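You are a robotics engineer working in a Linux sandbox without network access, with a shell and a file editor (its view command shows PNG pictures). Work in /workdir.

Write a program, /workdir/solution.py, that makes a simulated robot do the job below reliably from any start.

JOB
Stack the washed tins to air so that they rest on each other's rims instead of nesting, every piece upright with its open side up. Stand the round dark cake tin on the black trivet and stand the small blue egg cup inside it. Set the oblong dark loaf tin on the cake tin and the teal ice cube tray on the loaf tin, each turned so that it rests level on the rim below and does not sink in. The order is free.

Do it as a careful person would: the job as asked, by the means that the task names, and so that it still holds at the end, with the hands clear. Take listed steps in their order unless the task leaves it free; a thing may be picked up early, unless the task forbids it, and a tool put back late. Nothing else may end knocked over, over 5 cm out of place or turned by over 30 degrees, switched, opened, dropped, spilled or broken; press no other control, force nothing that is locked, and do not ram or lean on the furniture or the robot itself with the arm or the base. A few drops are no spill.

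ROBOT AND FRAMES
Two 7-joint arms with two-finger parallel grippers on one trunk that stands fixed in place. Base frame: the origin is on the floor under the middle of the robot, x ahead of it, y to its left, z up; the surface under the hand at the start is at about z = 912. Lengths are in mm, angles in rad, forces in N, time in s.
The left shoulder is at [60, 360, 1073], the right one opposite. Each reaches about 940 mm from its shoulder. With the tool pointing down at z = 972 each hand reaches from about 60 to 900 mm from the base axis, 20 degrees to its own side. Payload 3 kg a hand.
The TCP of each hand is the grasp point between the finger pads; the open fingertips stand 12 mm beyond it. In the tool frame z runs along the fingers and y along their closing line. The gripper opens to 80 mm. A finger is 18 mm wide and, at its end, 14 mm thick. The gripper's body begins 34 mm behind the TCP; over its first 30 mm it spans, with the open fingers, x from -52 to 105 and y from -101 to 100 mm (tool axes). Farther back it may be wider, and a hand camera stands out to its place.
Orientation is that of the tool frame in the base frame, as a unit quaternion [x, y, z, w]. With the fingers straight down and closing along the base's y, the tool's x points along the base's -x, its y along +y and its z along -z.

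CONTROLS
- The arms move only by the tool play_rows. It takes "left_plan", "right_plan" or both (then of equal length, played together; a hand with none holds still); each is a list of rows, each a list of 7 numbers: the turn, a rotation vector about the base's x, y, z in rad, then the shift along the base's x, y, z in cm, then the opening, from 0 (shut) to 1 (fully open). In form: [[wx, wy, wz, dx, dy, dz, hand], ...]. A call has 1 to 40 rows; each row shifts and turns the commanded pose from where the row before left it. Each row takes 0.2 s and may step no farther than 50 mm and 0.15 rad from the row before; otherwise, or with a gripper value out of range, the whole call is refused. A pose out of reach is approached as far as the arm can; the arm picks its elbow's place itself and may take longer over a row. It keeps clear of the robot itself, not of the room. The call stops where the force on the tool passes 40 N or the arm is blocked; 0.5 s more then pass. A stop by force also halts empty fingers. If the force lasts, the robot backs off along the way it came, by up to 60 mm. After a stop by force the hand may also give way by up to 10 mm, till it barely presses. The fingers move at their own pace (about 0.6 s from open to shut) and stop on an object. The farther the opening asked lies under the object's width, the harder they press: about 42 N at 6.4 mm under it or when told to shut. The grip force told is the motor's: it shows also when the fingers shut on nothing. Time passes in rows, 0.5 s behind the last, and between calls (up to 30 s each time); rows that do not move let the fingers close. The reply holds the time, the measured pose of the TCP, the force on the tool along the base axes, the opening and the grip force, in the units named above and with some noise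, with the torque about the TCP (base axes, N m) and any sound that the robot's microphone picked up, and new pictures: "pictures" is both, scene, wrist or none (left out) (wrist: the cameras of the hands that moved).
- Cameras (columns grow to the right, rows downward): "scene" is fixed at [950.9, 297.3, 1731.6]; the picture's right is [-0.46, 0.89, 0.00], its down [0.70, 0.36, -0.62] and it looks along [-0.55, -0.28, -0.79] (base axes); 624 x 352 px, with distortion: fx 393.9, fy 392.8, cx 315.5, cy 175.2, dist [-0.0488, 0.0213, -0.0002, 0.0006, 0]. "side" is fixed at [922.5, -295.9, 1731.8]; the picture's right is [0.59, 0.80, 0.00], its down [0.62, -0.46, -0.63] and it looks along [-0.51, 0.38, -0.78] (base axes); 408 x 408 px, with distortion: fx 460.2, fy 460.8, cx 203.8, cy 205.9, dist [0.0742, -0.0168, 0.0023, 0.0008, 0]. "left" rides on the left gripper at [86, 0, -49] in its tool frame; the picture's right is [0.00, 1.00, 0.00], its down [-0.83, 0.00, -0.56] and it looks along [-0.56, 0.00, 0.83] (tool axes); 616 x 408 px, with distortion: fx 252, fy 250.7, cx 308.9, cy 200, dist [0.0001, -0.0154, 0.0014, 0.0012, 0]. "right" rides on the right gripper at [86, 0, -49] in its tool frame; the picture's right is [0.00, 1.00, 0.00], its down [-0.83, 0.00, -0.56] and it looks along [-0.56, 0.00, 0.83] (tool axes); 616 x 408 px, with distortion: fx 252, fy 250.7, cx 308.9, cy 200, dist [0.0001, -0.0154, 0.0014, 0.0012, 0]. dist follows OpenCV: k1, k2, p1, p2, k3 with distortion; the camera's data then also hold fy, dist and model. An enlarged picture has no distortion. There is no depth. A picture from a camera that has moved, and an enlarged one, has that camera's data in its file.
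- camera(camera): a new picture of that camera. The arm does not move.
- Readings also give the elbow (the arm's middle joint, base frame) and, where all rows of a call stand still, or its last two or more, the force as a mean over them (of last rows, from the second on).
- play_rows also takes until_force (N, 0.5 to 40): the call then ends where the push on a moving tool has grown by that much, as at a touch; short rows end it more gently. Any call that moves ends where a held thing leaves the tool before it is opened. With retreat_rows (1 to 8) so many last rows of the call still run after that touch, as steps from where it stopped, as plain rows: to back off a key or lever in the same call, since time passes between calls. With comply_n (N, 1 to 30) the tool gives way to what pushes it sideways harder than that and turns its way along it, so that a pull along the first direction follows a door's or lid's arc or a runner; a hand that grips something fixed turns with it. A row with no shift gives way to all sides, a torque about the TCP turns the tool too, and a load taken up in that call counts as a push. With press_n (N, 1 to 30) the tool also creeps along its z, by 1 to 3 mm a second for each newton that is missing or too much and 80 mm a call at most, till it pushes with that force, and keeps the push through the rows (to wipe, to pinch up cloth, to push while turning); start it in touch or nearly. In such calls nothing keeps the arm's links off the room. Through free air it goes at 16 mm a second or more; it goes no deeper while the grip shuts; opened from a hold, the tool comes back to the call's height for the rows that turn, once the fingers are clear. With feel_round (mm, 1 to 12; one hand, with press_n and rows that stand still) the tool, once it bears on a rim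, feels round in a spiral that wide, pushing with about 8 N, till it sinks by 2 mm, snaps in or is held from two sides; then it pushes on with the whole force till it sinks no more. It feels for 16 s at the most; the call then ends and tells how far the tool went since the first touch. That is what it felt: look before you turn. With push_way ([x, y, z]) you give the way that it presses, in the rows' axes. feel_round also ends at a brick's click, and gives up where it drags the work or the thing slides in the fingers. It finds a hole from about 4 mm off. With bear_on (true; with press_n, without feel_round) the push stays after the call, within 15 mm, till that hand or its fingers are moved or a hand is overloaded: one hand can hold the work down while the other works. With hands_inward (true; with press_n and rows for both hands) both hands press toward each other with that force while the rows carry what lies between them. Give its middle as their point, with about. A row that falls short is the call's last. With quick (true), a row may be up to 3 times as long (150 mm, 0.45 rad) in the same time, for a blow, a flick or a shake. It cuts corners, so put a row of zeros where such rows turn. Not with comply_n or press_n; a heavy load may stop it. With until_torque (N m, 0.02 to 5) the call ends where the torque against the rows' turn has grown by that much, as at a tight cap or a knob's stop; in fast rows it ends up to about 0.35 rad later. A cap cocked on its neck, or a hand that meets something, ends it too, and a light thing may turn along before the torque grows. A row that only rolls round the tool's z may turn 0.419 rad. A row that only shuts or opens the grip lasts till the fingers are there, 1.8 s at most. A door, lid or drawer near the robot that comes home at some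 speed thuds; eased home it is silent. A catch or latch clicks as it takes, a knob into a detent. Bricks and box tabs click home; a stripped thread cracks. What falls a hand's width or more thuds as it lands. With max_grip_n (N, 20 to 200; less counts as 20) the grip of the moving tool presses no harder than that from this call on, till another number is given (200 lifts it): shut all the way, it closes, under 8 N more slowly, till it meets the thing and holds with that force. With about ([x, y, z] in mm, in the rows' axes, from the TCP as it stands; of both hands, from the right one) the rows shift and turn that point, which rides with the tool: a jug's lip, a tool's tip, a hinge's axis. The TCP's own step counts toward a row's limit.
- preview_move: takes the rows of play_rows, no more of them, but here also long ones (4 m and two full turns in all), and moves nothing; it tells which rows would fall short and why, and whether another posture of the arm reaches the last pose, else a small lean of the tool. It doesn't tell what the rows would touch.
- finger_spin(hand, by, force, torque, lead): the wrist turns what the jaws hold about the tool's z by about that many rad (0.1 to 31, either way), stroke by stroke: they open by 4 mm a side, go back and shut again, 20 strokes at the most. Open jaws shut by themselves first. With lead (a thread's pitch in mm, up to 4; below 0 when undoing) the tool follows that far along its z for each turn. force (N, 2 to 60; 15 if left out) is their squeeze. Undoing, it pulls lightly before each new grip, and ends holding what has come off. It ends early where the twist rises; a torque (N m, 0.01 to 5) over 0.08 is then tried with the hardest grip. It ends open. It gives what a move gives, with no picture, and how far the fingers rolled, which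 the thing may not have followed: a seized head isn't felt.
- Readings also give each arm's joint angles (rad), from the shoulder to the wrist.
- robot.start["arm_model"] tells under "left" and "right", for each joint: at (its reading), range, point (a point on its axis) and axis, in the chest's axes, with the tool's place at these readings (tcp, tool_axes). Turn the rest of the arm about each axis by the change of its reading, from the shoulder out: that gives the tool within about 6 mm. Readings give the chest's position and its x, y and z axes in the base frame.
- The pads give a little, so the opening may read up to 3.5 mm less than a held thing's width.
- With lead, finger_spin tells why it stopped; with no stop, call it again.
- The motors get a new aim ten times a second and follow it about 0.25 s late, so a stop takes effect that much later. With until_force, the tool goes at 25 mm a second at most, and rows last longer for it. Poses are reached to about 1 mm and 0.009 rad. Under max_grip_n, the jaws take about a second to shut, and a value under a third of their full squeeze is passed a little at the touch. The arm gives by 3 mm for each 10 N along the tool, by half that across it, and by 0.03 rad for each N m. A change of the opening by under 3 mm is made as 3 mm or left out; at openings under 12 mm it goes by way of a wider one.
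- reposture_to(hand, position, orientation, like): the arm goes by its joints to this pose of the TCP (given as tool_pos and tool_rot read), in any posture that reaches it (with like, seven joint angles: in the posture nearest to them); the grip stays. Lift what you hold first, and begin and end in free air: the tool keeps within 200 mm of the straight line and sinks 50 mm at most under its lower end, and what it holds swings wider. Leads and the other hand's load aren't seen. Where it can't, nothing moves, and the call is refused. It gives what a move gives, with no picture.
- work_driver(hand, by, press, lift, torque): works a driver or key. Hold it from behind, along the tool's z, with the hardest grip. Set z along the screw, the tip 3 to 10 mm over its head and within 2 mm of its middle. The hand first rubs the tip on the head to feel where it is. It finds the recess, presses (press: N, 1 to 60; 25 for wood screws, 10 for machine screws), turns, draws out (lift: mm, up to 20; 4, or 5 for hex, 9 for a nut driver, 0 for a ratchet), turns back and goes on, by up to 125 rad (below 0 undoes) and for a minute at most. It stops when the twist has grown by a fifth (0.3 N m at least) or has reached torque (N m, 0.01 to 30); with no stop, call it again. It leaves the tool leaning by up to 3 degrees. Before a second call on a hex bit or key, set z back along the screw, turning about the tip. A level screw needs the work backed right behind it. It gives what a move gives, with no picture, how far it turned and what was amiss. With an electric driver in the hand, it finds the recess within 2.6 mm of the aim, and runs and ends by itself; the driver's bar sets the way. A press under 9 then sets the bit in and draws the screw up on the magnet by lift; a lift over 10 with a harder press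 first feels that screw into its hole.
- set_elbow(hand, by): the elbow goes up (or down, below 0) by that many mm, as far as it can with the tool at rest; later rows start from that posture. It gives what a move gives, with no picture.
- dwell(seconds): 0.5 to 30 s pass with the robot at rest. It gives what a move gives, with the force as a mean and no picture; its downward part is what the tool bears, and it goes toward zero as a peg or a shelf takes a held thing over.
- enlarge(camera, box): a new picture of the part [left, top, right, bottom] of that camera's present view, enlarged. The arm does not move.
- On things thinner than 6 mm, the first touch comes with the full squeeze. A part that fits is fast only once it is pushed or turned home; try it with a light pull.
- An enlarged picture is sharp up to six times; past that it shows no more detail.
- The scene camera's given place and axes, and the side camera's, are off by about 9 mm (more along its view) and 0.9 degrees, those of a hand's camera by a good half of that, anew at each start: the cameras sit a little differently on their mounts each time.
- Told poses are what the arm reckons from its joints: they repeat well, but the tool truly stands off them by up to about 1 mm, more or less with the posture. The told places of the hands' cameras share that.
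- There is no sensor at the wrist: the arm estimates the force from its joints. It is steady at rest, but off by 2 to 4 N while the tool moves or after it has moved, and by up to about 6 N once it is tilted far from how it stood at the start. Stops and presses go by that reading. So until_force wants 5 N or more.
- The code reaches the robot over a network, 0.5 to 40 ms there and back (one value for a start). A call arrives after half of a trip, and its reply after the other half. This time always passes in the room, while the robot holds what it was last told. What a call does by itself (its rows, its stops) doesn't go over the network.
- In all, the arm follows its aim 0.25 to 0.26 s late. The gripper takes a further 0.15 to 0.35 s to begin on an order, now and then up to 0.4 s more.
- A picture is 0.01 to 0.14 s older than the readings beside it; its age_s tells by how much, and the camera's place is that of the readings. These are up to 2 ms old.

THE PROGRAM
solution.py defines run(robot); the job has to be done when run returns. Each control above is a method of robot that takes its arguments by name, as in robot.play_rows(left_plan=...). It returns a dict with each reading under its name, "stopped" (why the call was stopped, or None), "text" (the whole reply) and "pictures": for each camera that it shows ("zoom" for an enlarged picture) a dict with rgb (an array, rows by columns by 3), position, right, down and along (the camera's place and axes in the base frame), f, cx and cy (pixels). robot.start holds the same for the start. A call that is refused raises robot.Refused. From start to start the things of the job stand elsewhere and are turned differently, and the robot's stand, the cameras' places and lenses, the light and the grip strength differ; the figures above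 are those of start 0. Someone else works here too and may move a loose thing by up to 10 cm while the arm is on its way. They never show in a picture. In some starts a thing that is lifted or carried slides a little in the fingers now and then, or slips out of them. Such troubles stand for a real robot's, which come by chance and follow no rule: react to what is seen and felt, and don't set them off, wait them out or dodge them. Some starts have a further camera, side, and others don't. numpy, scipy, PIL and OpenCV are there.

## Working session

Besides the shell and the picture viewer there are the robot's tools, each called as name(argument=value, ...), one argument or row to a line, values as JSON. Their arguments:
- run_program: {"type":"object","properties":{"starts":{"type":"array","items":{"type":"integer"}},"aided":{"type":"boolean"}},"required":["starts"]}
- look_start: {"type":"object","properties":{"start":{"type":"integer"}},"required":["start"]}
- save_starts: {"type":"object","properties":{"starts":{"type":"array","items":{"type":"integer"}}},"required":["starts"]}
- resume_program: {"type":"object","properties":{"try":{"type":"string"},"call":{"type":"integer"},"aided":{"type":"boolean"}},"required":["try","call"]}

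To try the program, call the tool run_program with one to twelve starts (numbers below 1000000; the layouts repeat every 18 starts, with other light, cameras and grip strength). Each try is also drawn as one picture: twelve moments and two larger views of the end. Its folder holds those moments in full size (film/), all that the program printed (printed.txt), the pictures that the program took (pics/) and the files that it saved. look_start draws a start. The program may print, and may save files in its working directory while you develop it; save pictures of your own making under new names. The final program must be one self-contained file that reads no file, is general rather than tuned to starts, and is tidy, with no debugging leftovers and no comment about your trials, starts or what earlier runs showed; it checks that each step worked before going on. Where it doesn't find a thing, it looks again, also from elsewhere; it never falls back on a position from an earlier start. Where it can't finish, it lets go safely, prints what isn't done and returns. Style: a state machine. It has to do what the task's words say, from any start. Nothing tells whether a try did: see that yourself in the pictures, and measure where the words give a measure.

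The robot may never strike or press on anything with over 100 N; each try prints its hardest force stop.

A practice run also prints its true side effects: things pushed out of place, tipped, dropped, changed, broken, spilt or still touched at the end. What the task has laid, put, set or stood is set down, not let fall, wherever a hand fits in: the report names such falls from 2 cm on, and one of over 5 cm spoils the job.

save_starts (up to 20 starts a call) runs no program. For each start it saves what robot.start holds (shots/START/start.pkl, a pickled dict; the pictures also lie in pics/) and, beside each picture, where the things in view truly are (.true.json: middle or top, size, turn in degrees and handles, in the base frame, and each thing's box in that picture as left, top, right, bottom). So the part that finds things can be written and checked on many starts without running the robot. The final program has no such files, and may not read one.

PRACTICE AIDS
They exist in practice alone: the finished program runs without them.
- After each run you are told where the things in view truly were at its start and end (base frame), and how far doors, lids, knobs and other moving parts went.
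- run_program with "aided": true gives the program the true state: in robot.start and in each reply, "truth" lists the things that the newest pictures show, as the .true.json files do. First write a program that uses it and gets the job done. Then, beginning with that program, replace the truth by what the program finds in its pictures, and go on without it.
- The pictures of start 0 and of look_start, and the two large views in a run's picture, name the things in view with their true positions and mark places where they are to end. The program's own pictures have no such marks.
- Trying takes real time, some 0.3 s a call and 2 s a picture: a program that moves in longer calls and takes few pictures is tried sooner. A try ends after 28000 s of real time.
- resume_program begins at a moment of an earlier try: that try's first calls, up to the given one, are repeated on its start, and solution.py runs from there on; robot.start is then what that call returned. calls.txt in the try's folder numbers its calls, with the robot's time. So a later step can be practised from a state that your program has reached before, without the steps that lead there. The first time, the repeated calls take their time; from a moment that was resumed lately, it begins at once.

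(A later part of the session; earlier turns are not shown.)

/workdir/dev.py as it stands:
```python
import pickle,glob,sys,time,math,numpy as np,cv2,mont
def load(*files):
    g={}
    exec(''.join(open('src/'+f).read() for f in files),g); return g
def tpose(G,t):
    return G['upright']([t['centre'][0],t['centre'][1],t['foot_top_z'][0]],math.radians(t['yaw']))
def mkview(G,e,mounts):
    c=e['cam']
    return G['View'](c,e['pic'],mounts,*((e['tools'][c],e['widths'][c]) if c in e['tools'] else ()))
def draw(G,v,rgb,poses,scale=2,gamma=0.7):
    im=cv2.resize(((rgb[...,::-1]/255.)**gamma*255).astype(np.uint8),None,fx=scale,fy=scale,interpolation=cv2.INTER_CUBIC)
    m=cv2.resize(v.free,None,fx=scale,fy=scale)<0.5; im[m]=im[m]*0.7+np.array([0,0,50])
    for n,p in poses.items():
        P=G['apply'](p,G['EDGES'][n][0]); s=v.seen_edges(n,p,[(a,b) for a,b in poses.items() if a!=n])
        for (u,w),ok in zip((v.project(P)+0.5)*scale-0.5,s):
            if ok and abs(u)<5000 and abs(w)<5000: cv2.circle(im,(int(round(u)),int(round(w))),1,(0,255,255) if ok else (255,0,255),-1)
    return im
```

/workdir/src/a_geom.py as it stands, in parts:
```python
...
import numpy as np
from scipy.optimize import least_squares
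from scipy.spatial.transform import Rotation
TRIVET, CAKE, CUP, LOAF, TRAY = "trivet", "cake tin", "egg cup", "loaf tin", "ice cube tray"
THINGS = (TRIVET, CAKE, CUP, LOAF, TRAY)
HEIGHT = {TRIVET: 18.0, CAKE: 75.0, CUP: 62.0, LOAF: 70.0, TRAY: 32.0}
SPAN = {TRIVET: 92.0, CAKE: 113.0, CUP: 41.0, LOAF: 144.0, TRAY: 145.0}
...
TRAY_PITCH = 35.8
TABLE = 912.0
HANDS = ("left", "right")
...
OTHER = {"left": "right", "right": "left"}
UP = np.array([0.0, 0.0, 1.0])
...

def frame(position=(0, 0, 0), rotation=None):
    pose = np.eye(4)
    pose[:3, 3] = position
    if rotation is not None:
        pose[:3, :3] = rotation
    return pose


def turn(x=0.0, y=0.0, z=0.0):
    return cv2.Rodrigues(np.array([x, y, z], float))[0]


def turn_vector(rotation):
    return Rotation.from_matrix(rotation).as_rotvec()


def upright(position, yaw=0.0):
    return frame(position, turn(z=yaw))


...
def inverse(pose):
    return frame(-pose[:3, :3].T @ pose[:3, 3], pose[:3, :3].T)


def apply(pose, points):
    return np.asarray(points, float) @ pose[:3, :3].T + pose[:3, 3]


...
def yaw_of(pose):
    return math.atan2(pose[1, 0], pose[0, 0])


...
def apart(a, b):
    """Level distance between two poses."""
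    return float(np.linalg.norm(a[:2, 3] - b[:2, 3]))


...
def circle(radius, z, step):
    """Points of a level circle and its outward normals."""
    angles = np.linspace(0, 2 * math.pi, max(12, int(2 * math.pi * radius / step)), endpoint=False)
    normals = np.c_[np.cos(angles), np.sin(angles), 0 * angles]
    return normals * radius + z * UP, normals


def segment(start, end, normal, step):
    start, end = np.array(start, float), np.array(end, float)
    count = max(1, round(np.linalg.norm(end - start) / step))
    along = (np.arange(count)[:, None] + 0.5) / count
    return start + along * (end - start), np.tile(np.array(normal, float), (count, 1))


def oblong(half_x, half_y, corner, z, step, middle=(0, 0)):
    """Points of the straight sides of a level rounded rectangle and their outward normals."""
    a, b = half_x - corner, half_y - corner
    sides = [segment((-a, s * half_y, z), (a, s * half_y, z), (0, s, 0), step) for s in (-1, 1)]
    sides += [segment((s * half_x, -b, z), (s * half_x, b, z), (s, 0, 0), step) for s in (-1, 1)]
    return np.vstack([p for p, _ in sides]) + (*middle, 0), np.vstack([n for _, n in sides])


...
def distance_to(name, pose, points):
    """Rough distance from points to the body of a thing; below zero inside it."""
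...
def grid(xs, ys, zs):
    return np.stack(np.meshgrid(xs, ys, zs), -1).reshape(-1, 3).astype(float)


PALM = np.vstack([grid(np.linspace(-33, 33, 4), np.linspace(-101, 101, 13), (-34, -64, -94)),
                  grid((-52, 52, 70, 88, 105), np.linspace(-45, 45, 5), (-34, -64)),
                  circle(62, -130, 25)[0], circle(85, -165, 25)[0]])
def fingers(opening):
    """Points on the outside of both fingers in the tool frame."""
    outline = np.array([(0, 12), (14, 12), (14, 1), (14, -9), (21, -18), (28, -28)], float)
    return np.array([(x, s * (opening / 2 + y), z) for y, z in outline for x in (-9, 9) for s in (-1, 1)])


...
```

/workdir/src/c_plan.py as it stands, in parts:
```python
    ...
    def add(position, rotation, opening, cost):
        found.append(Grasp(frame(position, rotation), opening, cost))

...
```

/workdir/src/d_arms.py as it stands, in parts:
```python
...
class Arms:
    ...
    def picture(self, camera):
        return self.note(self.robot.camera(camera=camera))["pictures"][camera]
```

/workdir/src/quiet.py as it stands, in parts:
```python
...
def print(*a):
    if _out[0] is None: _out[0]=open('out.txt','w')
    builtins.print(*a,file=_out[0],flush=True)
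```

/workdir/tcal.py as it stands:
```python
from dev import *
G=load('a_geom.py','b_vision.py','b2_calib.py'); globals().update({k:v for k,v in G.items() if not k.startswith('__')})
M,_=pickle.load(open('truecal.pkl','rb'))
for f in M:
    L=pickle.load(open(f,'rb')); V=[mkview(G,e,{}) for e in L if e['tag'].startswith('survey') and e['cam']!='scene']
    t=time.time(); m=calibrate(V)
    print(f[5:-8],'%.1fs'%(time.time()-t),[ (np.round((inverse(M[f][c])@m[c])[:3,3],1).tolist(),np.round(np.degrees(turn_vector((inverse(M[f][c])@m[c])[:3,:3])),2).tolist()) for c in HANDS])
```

```bash
cd /workdir; rm src/b2_calib.py tcal.py tcal2.py; cat > src/b_vision.py <<'E'


# ---------------------------------------------------------------- how the things look

Edges = namedtuple("Edges", "points normals signs facing")


def edge(curve, sign, facing=(-1.0, 1.0)):
    """A curve as pictures show it. sign is +1 where they brighten outward; facing bounds the cosine
    between its outward normal and the way to the camera."""
    points, normals = curve
    return Edges(points, normals, np.full(len(points), float(sign)), np.tile(facing, (len(points), 1)))


def joined(*edges):
    return Edges(*map(np.concatenate, zip(*edges)))


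def trivet_bars():
    for middle in np.arange(-3, 4) * 20.0:
        half = math.sqrt(80 ** 2 - (abs(middle) + 4) ** 2) - 6
        for side in (-1, 1):
            y = middle + side * 4.0
            yield edge(segment((-half, y, 17), (half, y, 17), (0, side, 0), 16), -1)


EDGES = {
    TRIVET: joined(edge(circle(89.5, 16.3, 10), -0.7), edge(circle(80.6, 17.2, 10), 1), *trivet_bars()),
    CAKE: joined(edge(circle(105.0, 73.5, 6), -0.5), edge(circle(96.8, 72.0, 6), 0.8, (-1, 0.05)),
                 edge(circle(100.4, 74.8, 6), 0.8, (0.05, 1))),
    CUP: joined(edge(circle(24.0, 61.7, 4), -1)),
    LOAF: joined(edge(oblong(125.2, 65.2, 12, 68.5, 7), -0.7), edge(oblong(116.6, 56.7, 6, 69.3, 7), 0.9)),
    TRAY: joined(edge(oblong(135.3, 52.8, 10, 31.4, 10), -1),
                 *[edge(oblong(14.0, 18.8, 3, 31.6, 13, (row * TRAY_PITCH, side * 22.5)), 1)
                   for row in range(-3, 4) for side in (-1, 1)]),
}
EDGE_CONTRAST = 0.022


def ramp(value, low, high):
    return np.clip((value - low) / (high - low), 0, 1)


def disc(radius):
    return cv2.getStructuringElement(cv2.MORPH_ELLIPSE, (2 * radius + 1, 2 * radius + 1))


class View:
    """One picture of a hand's camera. `mounts` holds the cameras' corrections and is shared by all views."""

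    def __init__(self, hand, picture, mounts, tools, openings):
        self.hand, self.mounts = hand, mounts
        self.told = frame(picture["position"], np.c_[picture["right"], picture["down"], picture["along"]])
        self.focal = np.array([picture["f"], picture.get("fy", picture["f"])])
        self.middle = np.array([picture["cx"], picture["cy"]])
        self.dist = np.array(picture.get("dist", np.zeros(5)), float)
        rgb = np.asarray(picture["rgb"], np.float32)
        self.light = cv2.GaussianBlur(np.log(rgb.mean(2) + 12), (0, 0), 0.7)
        red, green, blue = cv2.split(np.log(cv2.GaussianBlur(rgb, (0, 0), 1.0) + 12))
        plain = (np.abs(green - red) < 0.16) & (np.abs(blue - green) < 0.16)
        greener, bluer = (part - (np.median(part[plain]) if plain.any() else 0) for part in (green - red, blue - green))
        self.teal = np.float32(ramp(greener, 0.15, 0.3) * ramp(greener - 2 * bluer, 0.0, 0.15))
        self.blue = np.float32(ramp(bluer, 0.1, 0.22) * ramp(greener, -0.05, 0.02))
        self.free = self.unhidden(tools, openings)

    @property
    def pose(self):
        return self.told @ self.mounts.get(self.hand, np.eye(4))

    def project(self, points, pose=None):
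        """Pixels of base-frame points; far outside the picture for points that the lens cannot take in."""
        x, y, z = np.moveaxis(apply(inverse(self.pose if pose is None else pose), points), -1, 0)
        ahead = z > 0.45 * np.hypot(x, y) + 5
        z = np.where(ahead, z, np.inf)
        x, y = x / z, y / z
        k1, k2, p1, p2, k3 = self.dist
        r2 = x * x + y * y
        radial = 1 + r2 * (k1 + r2 * (k2 + r2 * k3))
        u = x * radial + 2 * p1 * x * y + p2 * (r2 + 2 * x * x)
        v = y * radial + 2 * p2 * x * y + p1 * (r2 + 2 * y * y)
        return np.where(ahead[..., None], np.stack([u, v], -1) * self.focal + self.middle, -1e3)

    def unhidden(self, tools, openings):
        """1 where the picture is not covered by the robot's hands."""
        solids = []
        for side in (-1, 1):
            for across, along in (((0, 14), (12, -9)), ((8, 20), (-8, -18)), ((12, 30), (-17, -36))):
                corners = grid((-10, 10), side * (openings[self.hand] / 2 + np.array(across)), along)
                solids.append(apply(tools[self.hand], corners))
        other = OTHER[self.hand]
        solids += [apply(tools[other], part) for part in (PALM[PALM[:, 2] > -100], fingers(openings[other]),
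                                                           grid((-55, 55), (-55, 55), (-90, -170, -260)))]
        free = np.ones(self.light.shape, np.float32)
        for solid in solids:
            pixels = self.project(solid)
            pixels = pixels[pixels[:, 0] > -999]
            if len(pixels) > 2:
                cv2.fillConvexPoly(free, cv2.convexHull(np.int32(pixels)), 0.0)
        free = cv2.erode(free, disc(9 if self.hand in self.mounts else 18))
        free[:3], free[-3:], free[:, :3], free[:, -3:] = 0, 0, 0, 0
        return free

    @staticmethod
    def sample(image, pixels, border=cv2.BORDER_CONSTANT):
        flat = np.asarray(pixels, np.float32).reshape(-1, 2)
        padded = np.vstack([flat, np.zeros((1024 - len(flat) % 1024, 2), np.float32)]).reshape(-1, 1024, 2)
        values = cv2.remap(image, padded, None, cv2.INTER_LINEAR, borderMode=border)
        return values.ravel()[:len(flat)].reshape(np.shape(pixels)[:-1])

    def ways_from(self, points):
        way = self.pose[:3, 3] - points
        return way / np.linalg.norm(way, axis=-1, keepdims=True)

    def sees(self, points, others):
        """Which points are in the picture, and not hidden by a hand or by the other things (name: pose)."""
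        seen = self.sample(self.free, self.project(points)) > 0.99
        way = self.ways_from(points)
        for name, pose in others.items():
            offset = apply(pose, UP * HEIGHT[name] / 2) - points
            nearest = (offset * way).sum(1)
            spare = SPAN[name] ** 2 - (offset ** 2).sum(1) + nearest ** 2
            close = np.nonzero(seen & (spare > 0))[0]
            if len(close):
                steps = np.maximum(nearest[close, None] + np.sqrt(spare[close, None]) * np.linspace(-1, 1, 56), 5.0)
                trail = points[close, None] + way[close, None] * steps[..., None]
                seen[close] = distance_to(name, pose, trail.reshape(-1, 3)).reshape(steps.shape).min(1) > 1.5
        return seen

    def seen_edges(self, name, pose, others):
        edges = EDGES[name]
        points = apply(pose, edges.points)
        way = self.ways_from(points)
        facing = (way * (edges.normals @ pose[:3, :3].T)).sum(1)
        seen = (facing >= edges.facing[:, 0]) & (facing < edges.facing[:, 1]) & (way @ pose[:3, 2] > 0.2)
        if seen.any():
            seen[seen] = self.sees(points[seen], others)
        return seen

    def match(self, name, pose, seen, width):
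        """Looks across each seen edge point for the picture's edge, which may lie about `width` mm off."""
        points, normals, signs, _ = (part[seen] for part in EDGES[name])
        placed, outward = apply(pose, points), normals @ pose[:3, :3].T
        pixels = self.project(placed)
        along = self.project(placed + np.cross(pose[:3, 2], outward)) - pixels
        along /= np.linalg.norm(along, axis=1, keepdims=True) + 1e-9
        across = along[:, ::-1] * (1, -1)
        across *= np.sign(((self.project(placed + outward) - pixels) * across).sum(1, keepdims=True) + 1e-9)
        scale = self.focal[0] / np.linalg.norm(placed - self.pose[:3, 3], axis=1)
        pace = np.clip(0.7 * scale, 1.0, 2.2)
        leeway = np.maximum(width * scale, 1.0)
        steps = np.arange(-1, 1.001, 1 / math.ceil(5 * (leeway / pace).max() + 4))
        offsets = steps * (len(steps) - 1) / 4 * pace[:, None]
        patch = (pixels[:, None, None] + across[:, None, None] * offsets[..., None, None]
                 + (along * pace[:, None])[:, None, None] * np.linspace(-3, 3, 5)[:, None])
        profile = self.sample(self.light, patch, cv2.BORDER_REPLICATE).mean(2)
        slope = profile[:, 2:] - profile[:, :-2]
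        left, size, right = np.abs(slope[:, :-2]), np.abs(slope[:, 1:-1]), np.abs(slope[:, 2:])
        peak = (size > left) & (size >= right)
        place = offsets[:, 2:-2] + peak * pace[:, None] * 0.25 * (right - left) / np.maximum(
            2 * size - left - right, 1e-6)
        trust = peak * size ** 2 / (size ** 2 + EDGE_CONTRAST ** 2) * np.exp(-0.5 * (place / leeway[:, None]) ** 2)
        trust *= np.where(slope[:, 1:-1] * signs[:, None] < 0, 1 - np.abs(signs[:, None]), 1.0)
        best = np.arange(len(points)), (trust * size ** 0.5).argmax(1)
        return Match(self, name, points, pixels + across * place[best][:, None], across, trust[best],
                     np.hypot(1.5, 1.8 * scale))


Match = namedtuple("Match", "view name points pixels across trust error")
Sighting = namedtuple("Sighting", "pose support share")


def misfit(match, pose, camera=None):
    """How far the edge points of a thing at `pose` lie from where they were seen, in units of their error."""
    pixels = match.view.project(apply(pose, match.points), camera)
    return ((pixels - match.pixels) * match.across).sum(1) / match.error


# ---------------------------------------------------------------- fitting poses to pictures

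RESTING = np.array([30.0, 30.0, 0.7, 0.002, 0.002, 0.2])
LOOSE = np.array([15.0, 15.0, 8.0, 0.08, 0.08, 0.2])
MOUNT_ERROR = np.array([3.5, 3.5, 7.0, 0.007, 0.007, 0.007])
CELL = 2.5


def nudge(change):
    return frame(change[:3], turn(*change[3:]))


def top_of(name, pose):
    return upright(apply(pose, UP * HEIGHT[name]), yaw_of(pose))


def gradients(function, point):
    """The value of a function of six unknowns and its derivatives."""
    value = function(point)
    return value, np.stack([(function(point + step) - value) / 0.01 for step in np.eye(6) * 0.01], 1)


def judge(name, pose, views, others):
    """How well the pictures bear a pose out (support, 0 to 1), and how many outlines' worth they show of it."""
    trust = [view.match(name, pose, seen, 1.6).trust for view in views
             if (seen := view.seen_edges(name, pose, others)).any()]
    if not trust:
        return Sighting(pose, 0.0, 0.0)
    trust = np.concatenate(trust)
    whole = (np.diff(EDGES[name].facing) / 2).sum()
    return Sighting(pose, float(trust.sum() / (len(trust) + 0.05 * whole)), len(trust) / whole)


def settle(name, pose, views, others, spread=RESTING, axes=None, widths=(3.5, 2.5, 1.8, 1.3, 1.3)):
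    """Draws a pose onto the edges near it. `spread` is how far it may shift and turn along and about `axes`."""
    axes = top_of(name, pose) if axes is None else axes
    local = inverse(axes) @ pose
    seen = [(view, mask) for view in views if (mask := view.seen_edges(name, pose, others)).any()]
    state = np.zeros(6)

    def placed(unknowns):
        return axes @ nudge(unknowns * spread) @ local

    for width in widths:
        normal, pull = np.eye(6), -state
        for view, mask in seen:
            match = view.match(name, placed(state), mask, width)
            value, slopes = gradients(lambda u: misfit(match, placed(u)), state)
            normal, pull = normal + (slopes.T * match.trust) @ slopes, pull - (slopes.T * match.trust) @ value
        state = state + np.linalg.solve(normal, pull)
    return judge(name, placed(state), views, others)


def roam(name, pose, views, others, spread, axes=None, count=1500):
    """Searches at random round a pose for the one whose outline the pictures show best, and settles it."""
    axes = top_of(name, pose) if axes is None else axes
    local = inverse(axes) @ pose
    edges, chance = EDGES[name], np.random.default_rng(0)
    probes = []
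    for view in views:
        seen = np.nonzero(view.seen_edges(name, pose, others))[0]
        seen = chance.permutation(seen)[:90]
        if len(seen):
            probes.append((view, apply(local, edges.points[seen]), edges.normals[seen] @ local[:3, :3].T,
                           edges.signs[seen]))
    if not probes:
        return Sighting(pose, 0.0, 0.0)

    def scores(states, reach):
        changes = states * spread
        rotations = axes[:3, :3] @ Rotation.from_rotvec(changes[:, 3:]).as_matrix()
        origins = apply(axes, changes[:, :3])[:, None]
        total = 0.0
        for view, points, normals, signs in probes:
            inner, outer = (view.project((points + side * reach * normals) @ rotations.transpose(0, 2, 1) + origins)
                            for side in (-1, 1))
            rise = view.sample(view.light, outer) - view.sample(view.light, inner)
            shown = view.sample(view.free, outer) * view.sample(view.free, inner)
            total = total + (np.tanh(rise / 0.12) * shown) @ signs
        return total / sum(np.abs(probe[3]).sum() for probe in probes) - 0.006 * (states ** 2).sum(1)

    states = np.vstack([np.zeros(6), chance.normal(size=(count, 6)) * chance.uniform(0.3, 1.2, (count, 1))])
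    fine = np.minimum(np.array([4, 4, 4, 0.04, 0.04, 0.04]) / spread, 0.6)
    for reach, size in ((3.6, 1.5), (3.6, 1.0), (3.2, 0.8), (2.6, 0.5), (2.0, 0.35), (1.6, 0.2)):
        best = states[np.argsort(-scores(states, reach))[:count // 40]]
        states = np.vstack([best, np.repeat(best, 14, 0) + chance.normal(size=(len(best) * 14, 6)) * fine * size])
    found = axes @ nudge(states[scores(states, 1.6).argmax()] * spread) @ local
    return settle(name, found, views, others, spread, axes, (2.0, 1.5, 1.3))


def stencils(name, shape):
    """(yaw, spectra) of the outline's gradient at each turn that looks different."""
    edges = EDGES[name]
    weights = edges.signs * np.diff(edges.facing)[:, 0]
    weights = weights / np.abs(weights).sum()
    for yaw in np.radians([0.0] if name in (CAKE, CUP) else np.arange(0, 180, 3.0)):
        cells = -np.rint(edges.points @ turn(z=yaw).T / CELL).astype(int)
        layers = np.zeros((2, *shape), np.float32)
        for layer, part in zip(layers, (edges.normals @ turn(z=yaw).T).T):
            np.add.at(layer, (cells[:, 0], cells[:, 1]), weights * part)
        yield yaw, fft.rfft2(layers)


def scan(name, views, foot, area, slack=0, count=3):
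    """The likeliest upright poses with the foot at this height within area (x from, x to, y from, y to).
    Each view may be off by `slack` cells."""
    margin = math.ceil(SPAN[name] / CELL)
    shape = [fft.next_fast_len(int((high - low) / CELL) + 2 * margin + 1) for low, high in (area[:2], area[2:])]
    xs, ys = (low + CELL * (np.arange(size) - margin) for low, size in zip(area[::2], shape))
    plane = np.stack(np.meshgrid(xs, ys, [foot + HEIGHT[name] - 1], indexing="ij"), -1)[:, :, 0]
    fields, cover = [], np.full(shape, 0.6, np.float32)
    for view in views:
        pixels = view.project(plane)
        weight = np.float32(view.sample(view.free, pixels) * ramp(view.ways_from(plane)[..., 2], 0.3, 0.55))
        if weight.sum() < 50:
            continue
        blur = np.clip(0.3 * CELL * view.focal[0] / (view.pose[2, 3] - plane[0, 0, 2]), 0.4, 3.0)
        light = view.sample(cv2.GaussianBlur(view.light, (0, 0), blur), pixels, cv2.BORDER_REPLICATE)
        slope = np.array(np.gradient(light))
        cover += cv2.blur(weight, (int(1.4 * margin),) * 2)
        if name in (TRAY, CUP):
            tint = view.sample(view.teal if name == TRAY else view.blue, pixels)
            weight = weight * cv2.dilate(tint, disc(2 if name == TRAY else 16))
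        limit = 0.15 if name == CUP else 0.04
        fields.append(fft.rfft2(slope * weight / np.sqrt((slope ** 2).sum(0) + limit ** 2)))
    if not fields:
        return []
    if not slack:
        fields = [sum(fields)]
    best, yaws = np.zeros(shape, np.float32), np.zeros(shape)
    for yaw, stencil in stencils(name, shape):
        score = sum(cv2.dilate(fft.irfft2((field * stencil).sum(0), shape), disc(slack)) for field in fields) / cover
        score = cv2.blur(score, (2 * slack + 1,) * 2)
        yaws[score > best] = yaw
        best = np.maximum(best, score)
    best[(xs < area[0]) | (xs > area[1])] = 0
    best[:, (ys < area[2]) | (ys > area[3])] = 0
    poses = []
    for _ in range(count):
        i, j = np.unravel_index(best.argmax(), shape)
        if best[i, j] > 0:
            poses.append(upright((xs[i], ys[j], foot), yaws[i, j]))
            DEBUG.append(float(best[i, j]))
        best[max(i - 4, 0):i + 5, max(j - 4, 0):j + 5] = 0
    return poses


DEBUG = []


def calibrate(views, poses, mounts):
    """Fits the cameras' mounts and the poses of the resting things together. Changes `poses` and `mounts`."""
    def without(name):
        return {other: pose for other, pose in poses.items() if other != name}

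    alone = {}
    for view in views:
        for name, pose in poses.items():
            if view.seen_edges(name, pose, without(name)).mean() > 0.25:
                sighting = roam(name, pose, [view], without(name), np.array([6, 6, 5, 0.004, 0.004, 0.02]), count=400)
                if sighting.support > 0.45:
                    alone[view, name] = sighting.pose, view.seen_edges(name, sighting.pose, without(name))
    slots = {key: slice(6 * k, 6 * k + 6) for k, key in enumerate((*HANDS, *poses))}
    state, first = np.zeros(6 * len(slots)), dict(poses)

    def placed(name, unknowns):
        axes = top_of(name, first[name])
        return axes @ nudge(unknowns * RESTING) @ inverse(axes) @ first[name]

    matches = [view.match(name, pose, seen, 1.5) for (view, name), (pose, seen) in alone.items()]
    for tolerance, width in ((8, 0), (2, 0), (1, 0), (0.6, 0), (1, 2.5), (1, 1.8), (1, 1.3), (1, 1.3)):
        if width:
            matches = [view.match(name, poses[name], seen, width) for (view, name), (_, seen) in alone.items()]
        normal, pull = np.eye(len(state)), -state
        for match in matches:
            hand, thing = slots[match.view.hand], slots[match.name]
            slopes = np.zeros((len(match.points), len(state)))
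            value, slopes[:, thing] = gradients(lambda u: misfit(match, placed(match.name, u)), state[thing])
            _, slopes[:, hand] = gradients(
                lambda u: misfit(match, poses[match.name], match.view.told @ nudge(u * MOUNT_ERROR)), state[hand])
            weighted = slopes.T * match.trust / (1 + (value / tolerance) ** 2)
            normal, pull = normal + weighted @ slopes, pull - weighted @ value
        state = state + np.linalg.solve(normal, pull)
        mounts.update({hand: nudge(state[slots[hand]] * MOUNT_ERROR) for hand in HANDS})
        poses.update({name: placed(name, state[slots[name]]) for name in first})
E
sed -i 's/^from scipy.optimize import least_squares/from scipy import fft/' src/a_geom.py
python3 - <<'E'
s=open('dev.py').read()
a=s.index('def mkview'); b=s.index('def draw')
s=s[:a]+'''def mkview(G,e,mounts):
    return G['View'](e['cam'],e['pic'],mounts,e['tools'],e['widths'])
def err(G,n,p,t):
    c=G['apply'](p,[0,0,G['HEIGHT'][n]/2])-np.array(t['centre'])
    a=0 if n in('cake tin','egg cup') else math.degrees(G['wrap'](G['yaw_of'](p)-math.radians(t['yaw']),math.pi))
    return np.round(np.r_[c,a,math.degrees(G['tilt_of'](p))-t['tilt']],1)
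'''+s[b:]
s=s.replace("[(a,b) for a,b in poses.items() if a!=n]","{a:b for a,b in poses.items() if a!=n}")
open('dev.py','w').write(s)
E
cat > tsurvey.py <<'E'
from dev import *
G=load('a_geom.py','b_vision.py'); globals().update({k:v for k,v in G.items() if not k.startswith('__')})
CAL={}
for f in sorted(glob.glob('runs/004_start*/log.pkl')):
    L=pickle.load(open(f,'rb')); mounts={}; E=[e for e in L if e['tag'].startswith('survey') and e['cam']!='scene']
    t=time.time(); V=[mkview(G,e,mounts) for e in E]; T={}
    for e in E: T.update(e['truth'])
    poses={}; out=[]
    for n in THINGS:
        DEBUG.clear(); c=scan(n,V,TABLE,(280,900,-620,560),3,12); poses[n]=c[0]
        far=[d for d,p in zip(DEBUG,c) if apart(p,c[0])>45]
        out.append('%s %.0f %.2f/%.2f'%(n[:4],np.hypot(*err(G,n,c[0],T[n])[:2]),DEBUG[0],far[0] if far else 0))
    t1=time.time(); calibrate(V,poses,mounts); CAL[f]=mounts
    print(f[9:-8],'%.1f %.1fs'%(t1-t,time.time()-t1),' | '.join(out))
    print('    ',' '.join('%s %.2f'%(err(G,n,poses[n],T[n])[:4].tolist(),judge(n,poses[n],V,{a:b for a,b in poses.items() if a!=n}).support) for n in THINGS))
pickle.dump(CAL,open('cal.pkl','wb'))
E
python3 tsurvey.py
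```

```text
start1 14.2 2.3s triv 4 0.60/0.00 | cake 6 0.32/0.15 | egg  7 0.43/0.26 | loaf 4 0.61/0.42 | ice  4 0.63/0.45
     [0.6, -0.7, 0.4, -0.3] 0.84 [0.8, 0.1, 0.3, 0.0] 0.73 [0.2, -0.1, -0.0, 0.0] 0.85 [1.4, -0.4, -0.1, 0.3] 0.79 [0.6, -0.0, -0.6, -0.1] 0.89
start10 15.8 2.7s triv 4 0.59/0.00 | cake 2 0.36/0.14 | egg  6 0.31/0.24 | loaf 4 0.50/0.35 | ice  2 0.72/0.52
     [0.3, 0.6, 0.4, -0.0] 0.81 [0.4, 0.4, 0.2, 0.0] 0.70 [1.7, -0.6, 0.3, 0.0] 0.76 [-0.1, 0.4, -0.2, 0.7] 0.76 [1.0, -0.2, -0.2, 0.0] 0.87
start14 14.5 2.6s triv 2 0.64/0.00 | cake 2 0.46/0.14 | egg  7 0.33/0.23 | loaf 3 0.58/0.37 | ice  6 0.71/0.50
     [0.3, -0.1, 0.6, -0.2] 0.82 [0.8, 0.3, 0.2, 0.0] 0.68 [1.1, -1.1, 0.0, 0.0] 0.84 [1.2, 0.1, 0.2, 0.4] 0.77 [1.1, -0.7, -0.8, 0.5] 0.90
start2 13.2 1.7s triv 2 0.62/0.00 | cake 4 0.32/0.13 | egg  3 0.38/0.24 | loaf 7 0.50/0.41 | ice  2 0.64/0.44
     [-0.8, 0.7, 0.6, -0.3] 0.79 [-0.5, 1.4, 0.9, 0.0] 0.64 [-2.9, 4.0, -0.2, 0.0] 0.65 [0.2, -0.0, 0.3, -0.2] 0.70 [-0.7, 2.3, -0.1, -0.1] 0.81
start3 14.8 1.8s triv 6 0.61/0.00 | cake 7 0.39/0.20 | egg  2 0.34/0.23 | loaf 3 0.45/0.36 | ice  6 0.73/0.52
     [0.4, -0.3, 0.1, -0.2] 0.82 [0.6, -0.1, 0.1, 0.0] 0.67 [-0.3, -1.6, 0.1, 0.0] 0.86 [0.5, 0.5, 0.1, -0.1] 0.78 [0.3, -0.8, -0.7, 0.0] 0.89
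start4 15.9 2.5s triv 2 0.65/0.00 | cake 2 0.39/0.14 | egg  4 0.46/0.25 | loaf 6 0.56/0.42 | ice  2 0.69/0.48
     [-0.9, 0.8, 0.3, -0.1] 0.86 [-0.7, 0.7, 0.7, 0.0] 0.74 [-0.6, 1.0, 0.1, 0.0] 0.95 [-0.5, 0.5, 0.1, -0.4] 0.74 [-0.4, 0.8, -0.3, 0.0] 0.89
start5 16.2 3.6s triv 4 0.59/0.00 | cake 2 0.36/0.15 | egg  4 0.24/0.23 | loaf 2 0.55/0.41 | ice  5 0.63/0.46
     [-0.1, 1.1, 0.2, -0.1] 0.83 [-0.1, 0.9, 0.4, 0.0] 0.72 [1.6, -0.4, -0.1, 0.0] 0.60 [-0.3, 1.4, 0.2, 0.1] 0.80 [0.2, 0.0, -0.3, -0.1] 0.87
start6 15.3 2.6s triv 5 0.54/0.00 | cake 11 0.20/0.14 | egg  6 0.49/0.27 | loaf 8 0.38/0.32 | ice  4 0.49/0.37
     [-0.7, 0.8, 0.5, 0.1] 0.85 [-0.1, 0.0, 0.6, 0.0] 0.74 [1.6, 1.4, 0.3, 0.0] 0.91 [-1.2, -0.1, -0.4, 0.4] 0.74 [0.5, 0.6, 0.3, 0.2] 0.87
start8 16.1 1.8s triv 2 0.63/0.00 | cake 6 0.43/0.15 | egg  3 0.34/0.21 | loaf 6 0.57/0.41 | ice  4 0.75/0.54
     [-0.4, -0.3, 0.3, -0.1] 0.81 [0.1, 0.1, 0.0, 0.0] 0.69 [0.2, -1.9, 0.1, 0.0] 0.77 [0.4, 0.0, -0.2, -0.0] 0.80 [-0.4, -1.7, -0.3, -0.3] 0.89
start9 18.8 2.0s triv 2 0.61/0.00 | cake 4 0.46/0.15 | egg  6 0.38/0.26 | loaf 5 0.57/0.44 | ice  4 0.73/0.52
     [-1.0, 0.3, 0.6, -0.2] 0.80 [-0.3, 0.3, 0.8, 0.0] 0.67 [-0.5, 1.1, 0.1, 0.0] 0.90 [0.1, -0.2, 0.2, -0.2] 0.72 [-0.4, 0.8, -0.5, -0.0] 0.85
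```

```bash
cd /workdir; cat > t3.py <<'E'
from dev import *
from scipy.optimize import least_squares
G=load('a_geom.py','b_vision.py'); globals().update({k:v for k,v in G.items() if not k.startswith('__')})
CAL=pickle.load(open('cal.pkl','rb'))
for s,c in((2,'right'),(6,'left'),(8,'right'),(10,'right'),(4,'left')):
    f='runs/004_start%d/log.pkl'%s; L=pickle.load(open(f,'rb')); m=dict(CAL[f])
    E=[e for e in L if e['cam']==c and e['tag'].split()[0] in('survey0','survey1','survey2','left','end')]
    print(s,c,{k:E[0]['pic'][k] for k in('f','fy','cx','cy','dist')},[e['pic']['age_s'] for e in E])
    print('  drift',[np.round(np.linalg.norm(a['tools'][c][:3,3]-b['tools'][c][:3,3]),1) for a,b in zip(L,L[1:]) if a['tag']==b['tag'] and a['tag'].startswith('sur')])
    V=[mkview(G,e,m) for e in E]; P=[{n:tpose(G,t) for n,t in e['truth'].items() if n in THINGS} for e in E]
    base=m[c]; f0=V[0].focal.copy(); d0=V[0].dist.copy(); c0=V[0].middle.copy()
    for nfree in(6,7,10):
        u=np.zeros(10)
        def setu(x):
            u[:nfree]=x; m[c]=base@nudge(u[:6]*MOUNT_ERROR)
            for v in V: v.focal=f0*(1+u[6]*0.01); v.dist=d0+np.array([u[7]*0.01,0,0,0,0]); v.middle=c0+u[8:10]
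        x=np.zeros(nfree); setu(x)
        for w in(3,2,1.5,1.5):
            M=[(v.match(n,p[n],se,w),p[n]) for v,p in zip(V,P) for n in p if (se:=v.seen_edges(n,p[n],{a:b for a,b in p.items() if a!=n})).sum()>5]
            def res(x): setu(x); return np.concatenate([misfit(a,p)*np.sqrt(a.trust) for a,p in M])
            x=least_squares(res,x,diff_step=None,x_scale=1,max_nfev=6).x; r=res(x)
        print('  ',nfree,'rms %.3f'%np.sqrt((r**2).mean()),'trust %.3f'%np.concatenate([a.trust for a,_ in M]).mean(),np.round(m[c][:3,3],1),np.round(np.degrees(turn_vector(m[c][:3,:3])),2),np.round(x[6:],2))
E
python3 t3.py
```

```text
2 right {'f': 252.0, 'fy': 250.7, 'cx': 308.9, 'cy': 200.0, 'dist': array([ 0.0001, -0.0154,  0.0014,  0.0012,  0.    ])} [0.14, 0.115, 0.107, 0.118, 0.126, 0.119, 0.139, 0.127]
  drift [np.float64(0.0), np.float64(0.0), np.float64(0.0), np.float64(0.0)]
   6 rms 0.320 trust 0.622 [ 2.3  5.2 -4.3] [0.47 0.14 0.11] []
   7 rms 0.320 trust 0.620 [ 2.2  5.  -4.5] [0.44 0.15 0.12] [0.1]
   10 rms 0.316 trust 0.639 [ 1.4  6.2 -4.9] [ 0.04 -0.1   0.26] [ 0.07  0.17 -1.84  2.88]
6 left {'f': 252.0, 'fy': 250.7, 'cx': 308.9, 'cy': 200.0, 'dist': array([ 0.0001, -0.0154,  0.0014,  0.0012,  0.    ])} [0.129, 0.128, 0.121, 0.133, 0.117, 0.119, 0.106]
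  drift [np.float64(0.0), np.float64(0.0), np.float64(0.0), np.float64(0.0)]
   6 rms 0.254 trust 0.770 [-7.3  3.9 -5.3] [-0.12 -0.16 -0.64] []
   7 rms 0.250 trust 0.773 [-7.2  3.7 -6.2] [-0.17 -0.18 -0.65] [0.37]
   10 rms 0.246 trust 0.775 [-7.4  3.5 -6.3] [-0.04 -0.31 -0.61] [ 0.48 -0.07 -0.83 -0.81]
8 right {'f': 252.0, 'fy': 250.7, 'cx': 308.9, 'cy': 200.0, 'dist': array([ 0.0001, -0.0154,  0.0014,  0.0012,  0.    ])} [0.046, 0.026, 0.029, 0.032, 0.035, 0.036, 0.054, 0.051]
  drift [np.float64(0.0), np.float64(0.0), np.float64(0.0), np.float64(0.0)]
   6 rms 0.283 trust 0.710 [0.9 1.9 2.7] [-0.06 -0.23  0.42] []
   7 rms 0.283 trust 0.710 [1.  2.  3.1] [-0.04 -0.24  0.42] [-0.14]
   10 rms 0.275 trust 0.720 [1.1 1.5 3.7] [0.29 0.08 0.38] [-0.35  0.31  1.55 -2.  ]
10 right {'f': 252.0, 'fy': 250.7, 'cx': 308.9, 'cy': 200.0, 'dist': array([ 0.0001, -0.0154,  0.0014,  0.0012,  0.    ])} [0.029, 0.019, 0.037, 0.017, 0.022, 0.041, 0.026, 0.039]
  drift [np.float64(0.0), np.float64(0.0), np.float64(0.0), np.float64(0.0)]
   6 rms 0.303 trust 0.681 [-0.1  0.6  8.2] [-0.08  0.38  0.47] []
   7 rms 0.302 trust 0.681 [-0.   1.   8.8] [-0.02  0.35  0.46] [-0.24]
   10 rms 0.293 trust 0.693 [-1.   1.5  8.1] [-0.14  0.46  0.54] [-0.41  0.58 -0.24  1.07]
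4 left {'f': 252.0, 'fy': 250.7, 'cx': 308.9, 'cy': 200.0, 'dist': array([ 0.0001, -0.0154,  0.0014,  0.0012,  0.    ])} [0.044, 0.034, 0.041, 0.051, 0.046, 0.036, 0.028, 0.027]
  drift [np.float64(0.0), np.float64(0.0), np.float64(0.0), np.float64(0.0)]
   6 rms 0.239 trust 0.794 [-0.7 -0.7  3.2] [-0.29  0.03 -0.22] []
   7 rms 0.236 trust 0.797 [-0.8 -0.4  4.2] [-0.21  0.06 -0.22] [-0.39]
   10 rms 0.232 trust 0.800 [-1.  -0.6  4. ] [-0.18 -0.07 -0.18] [-0.23 -0.08 -0.89 -0.37]
```

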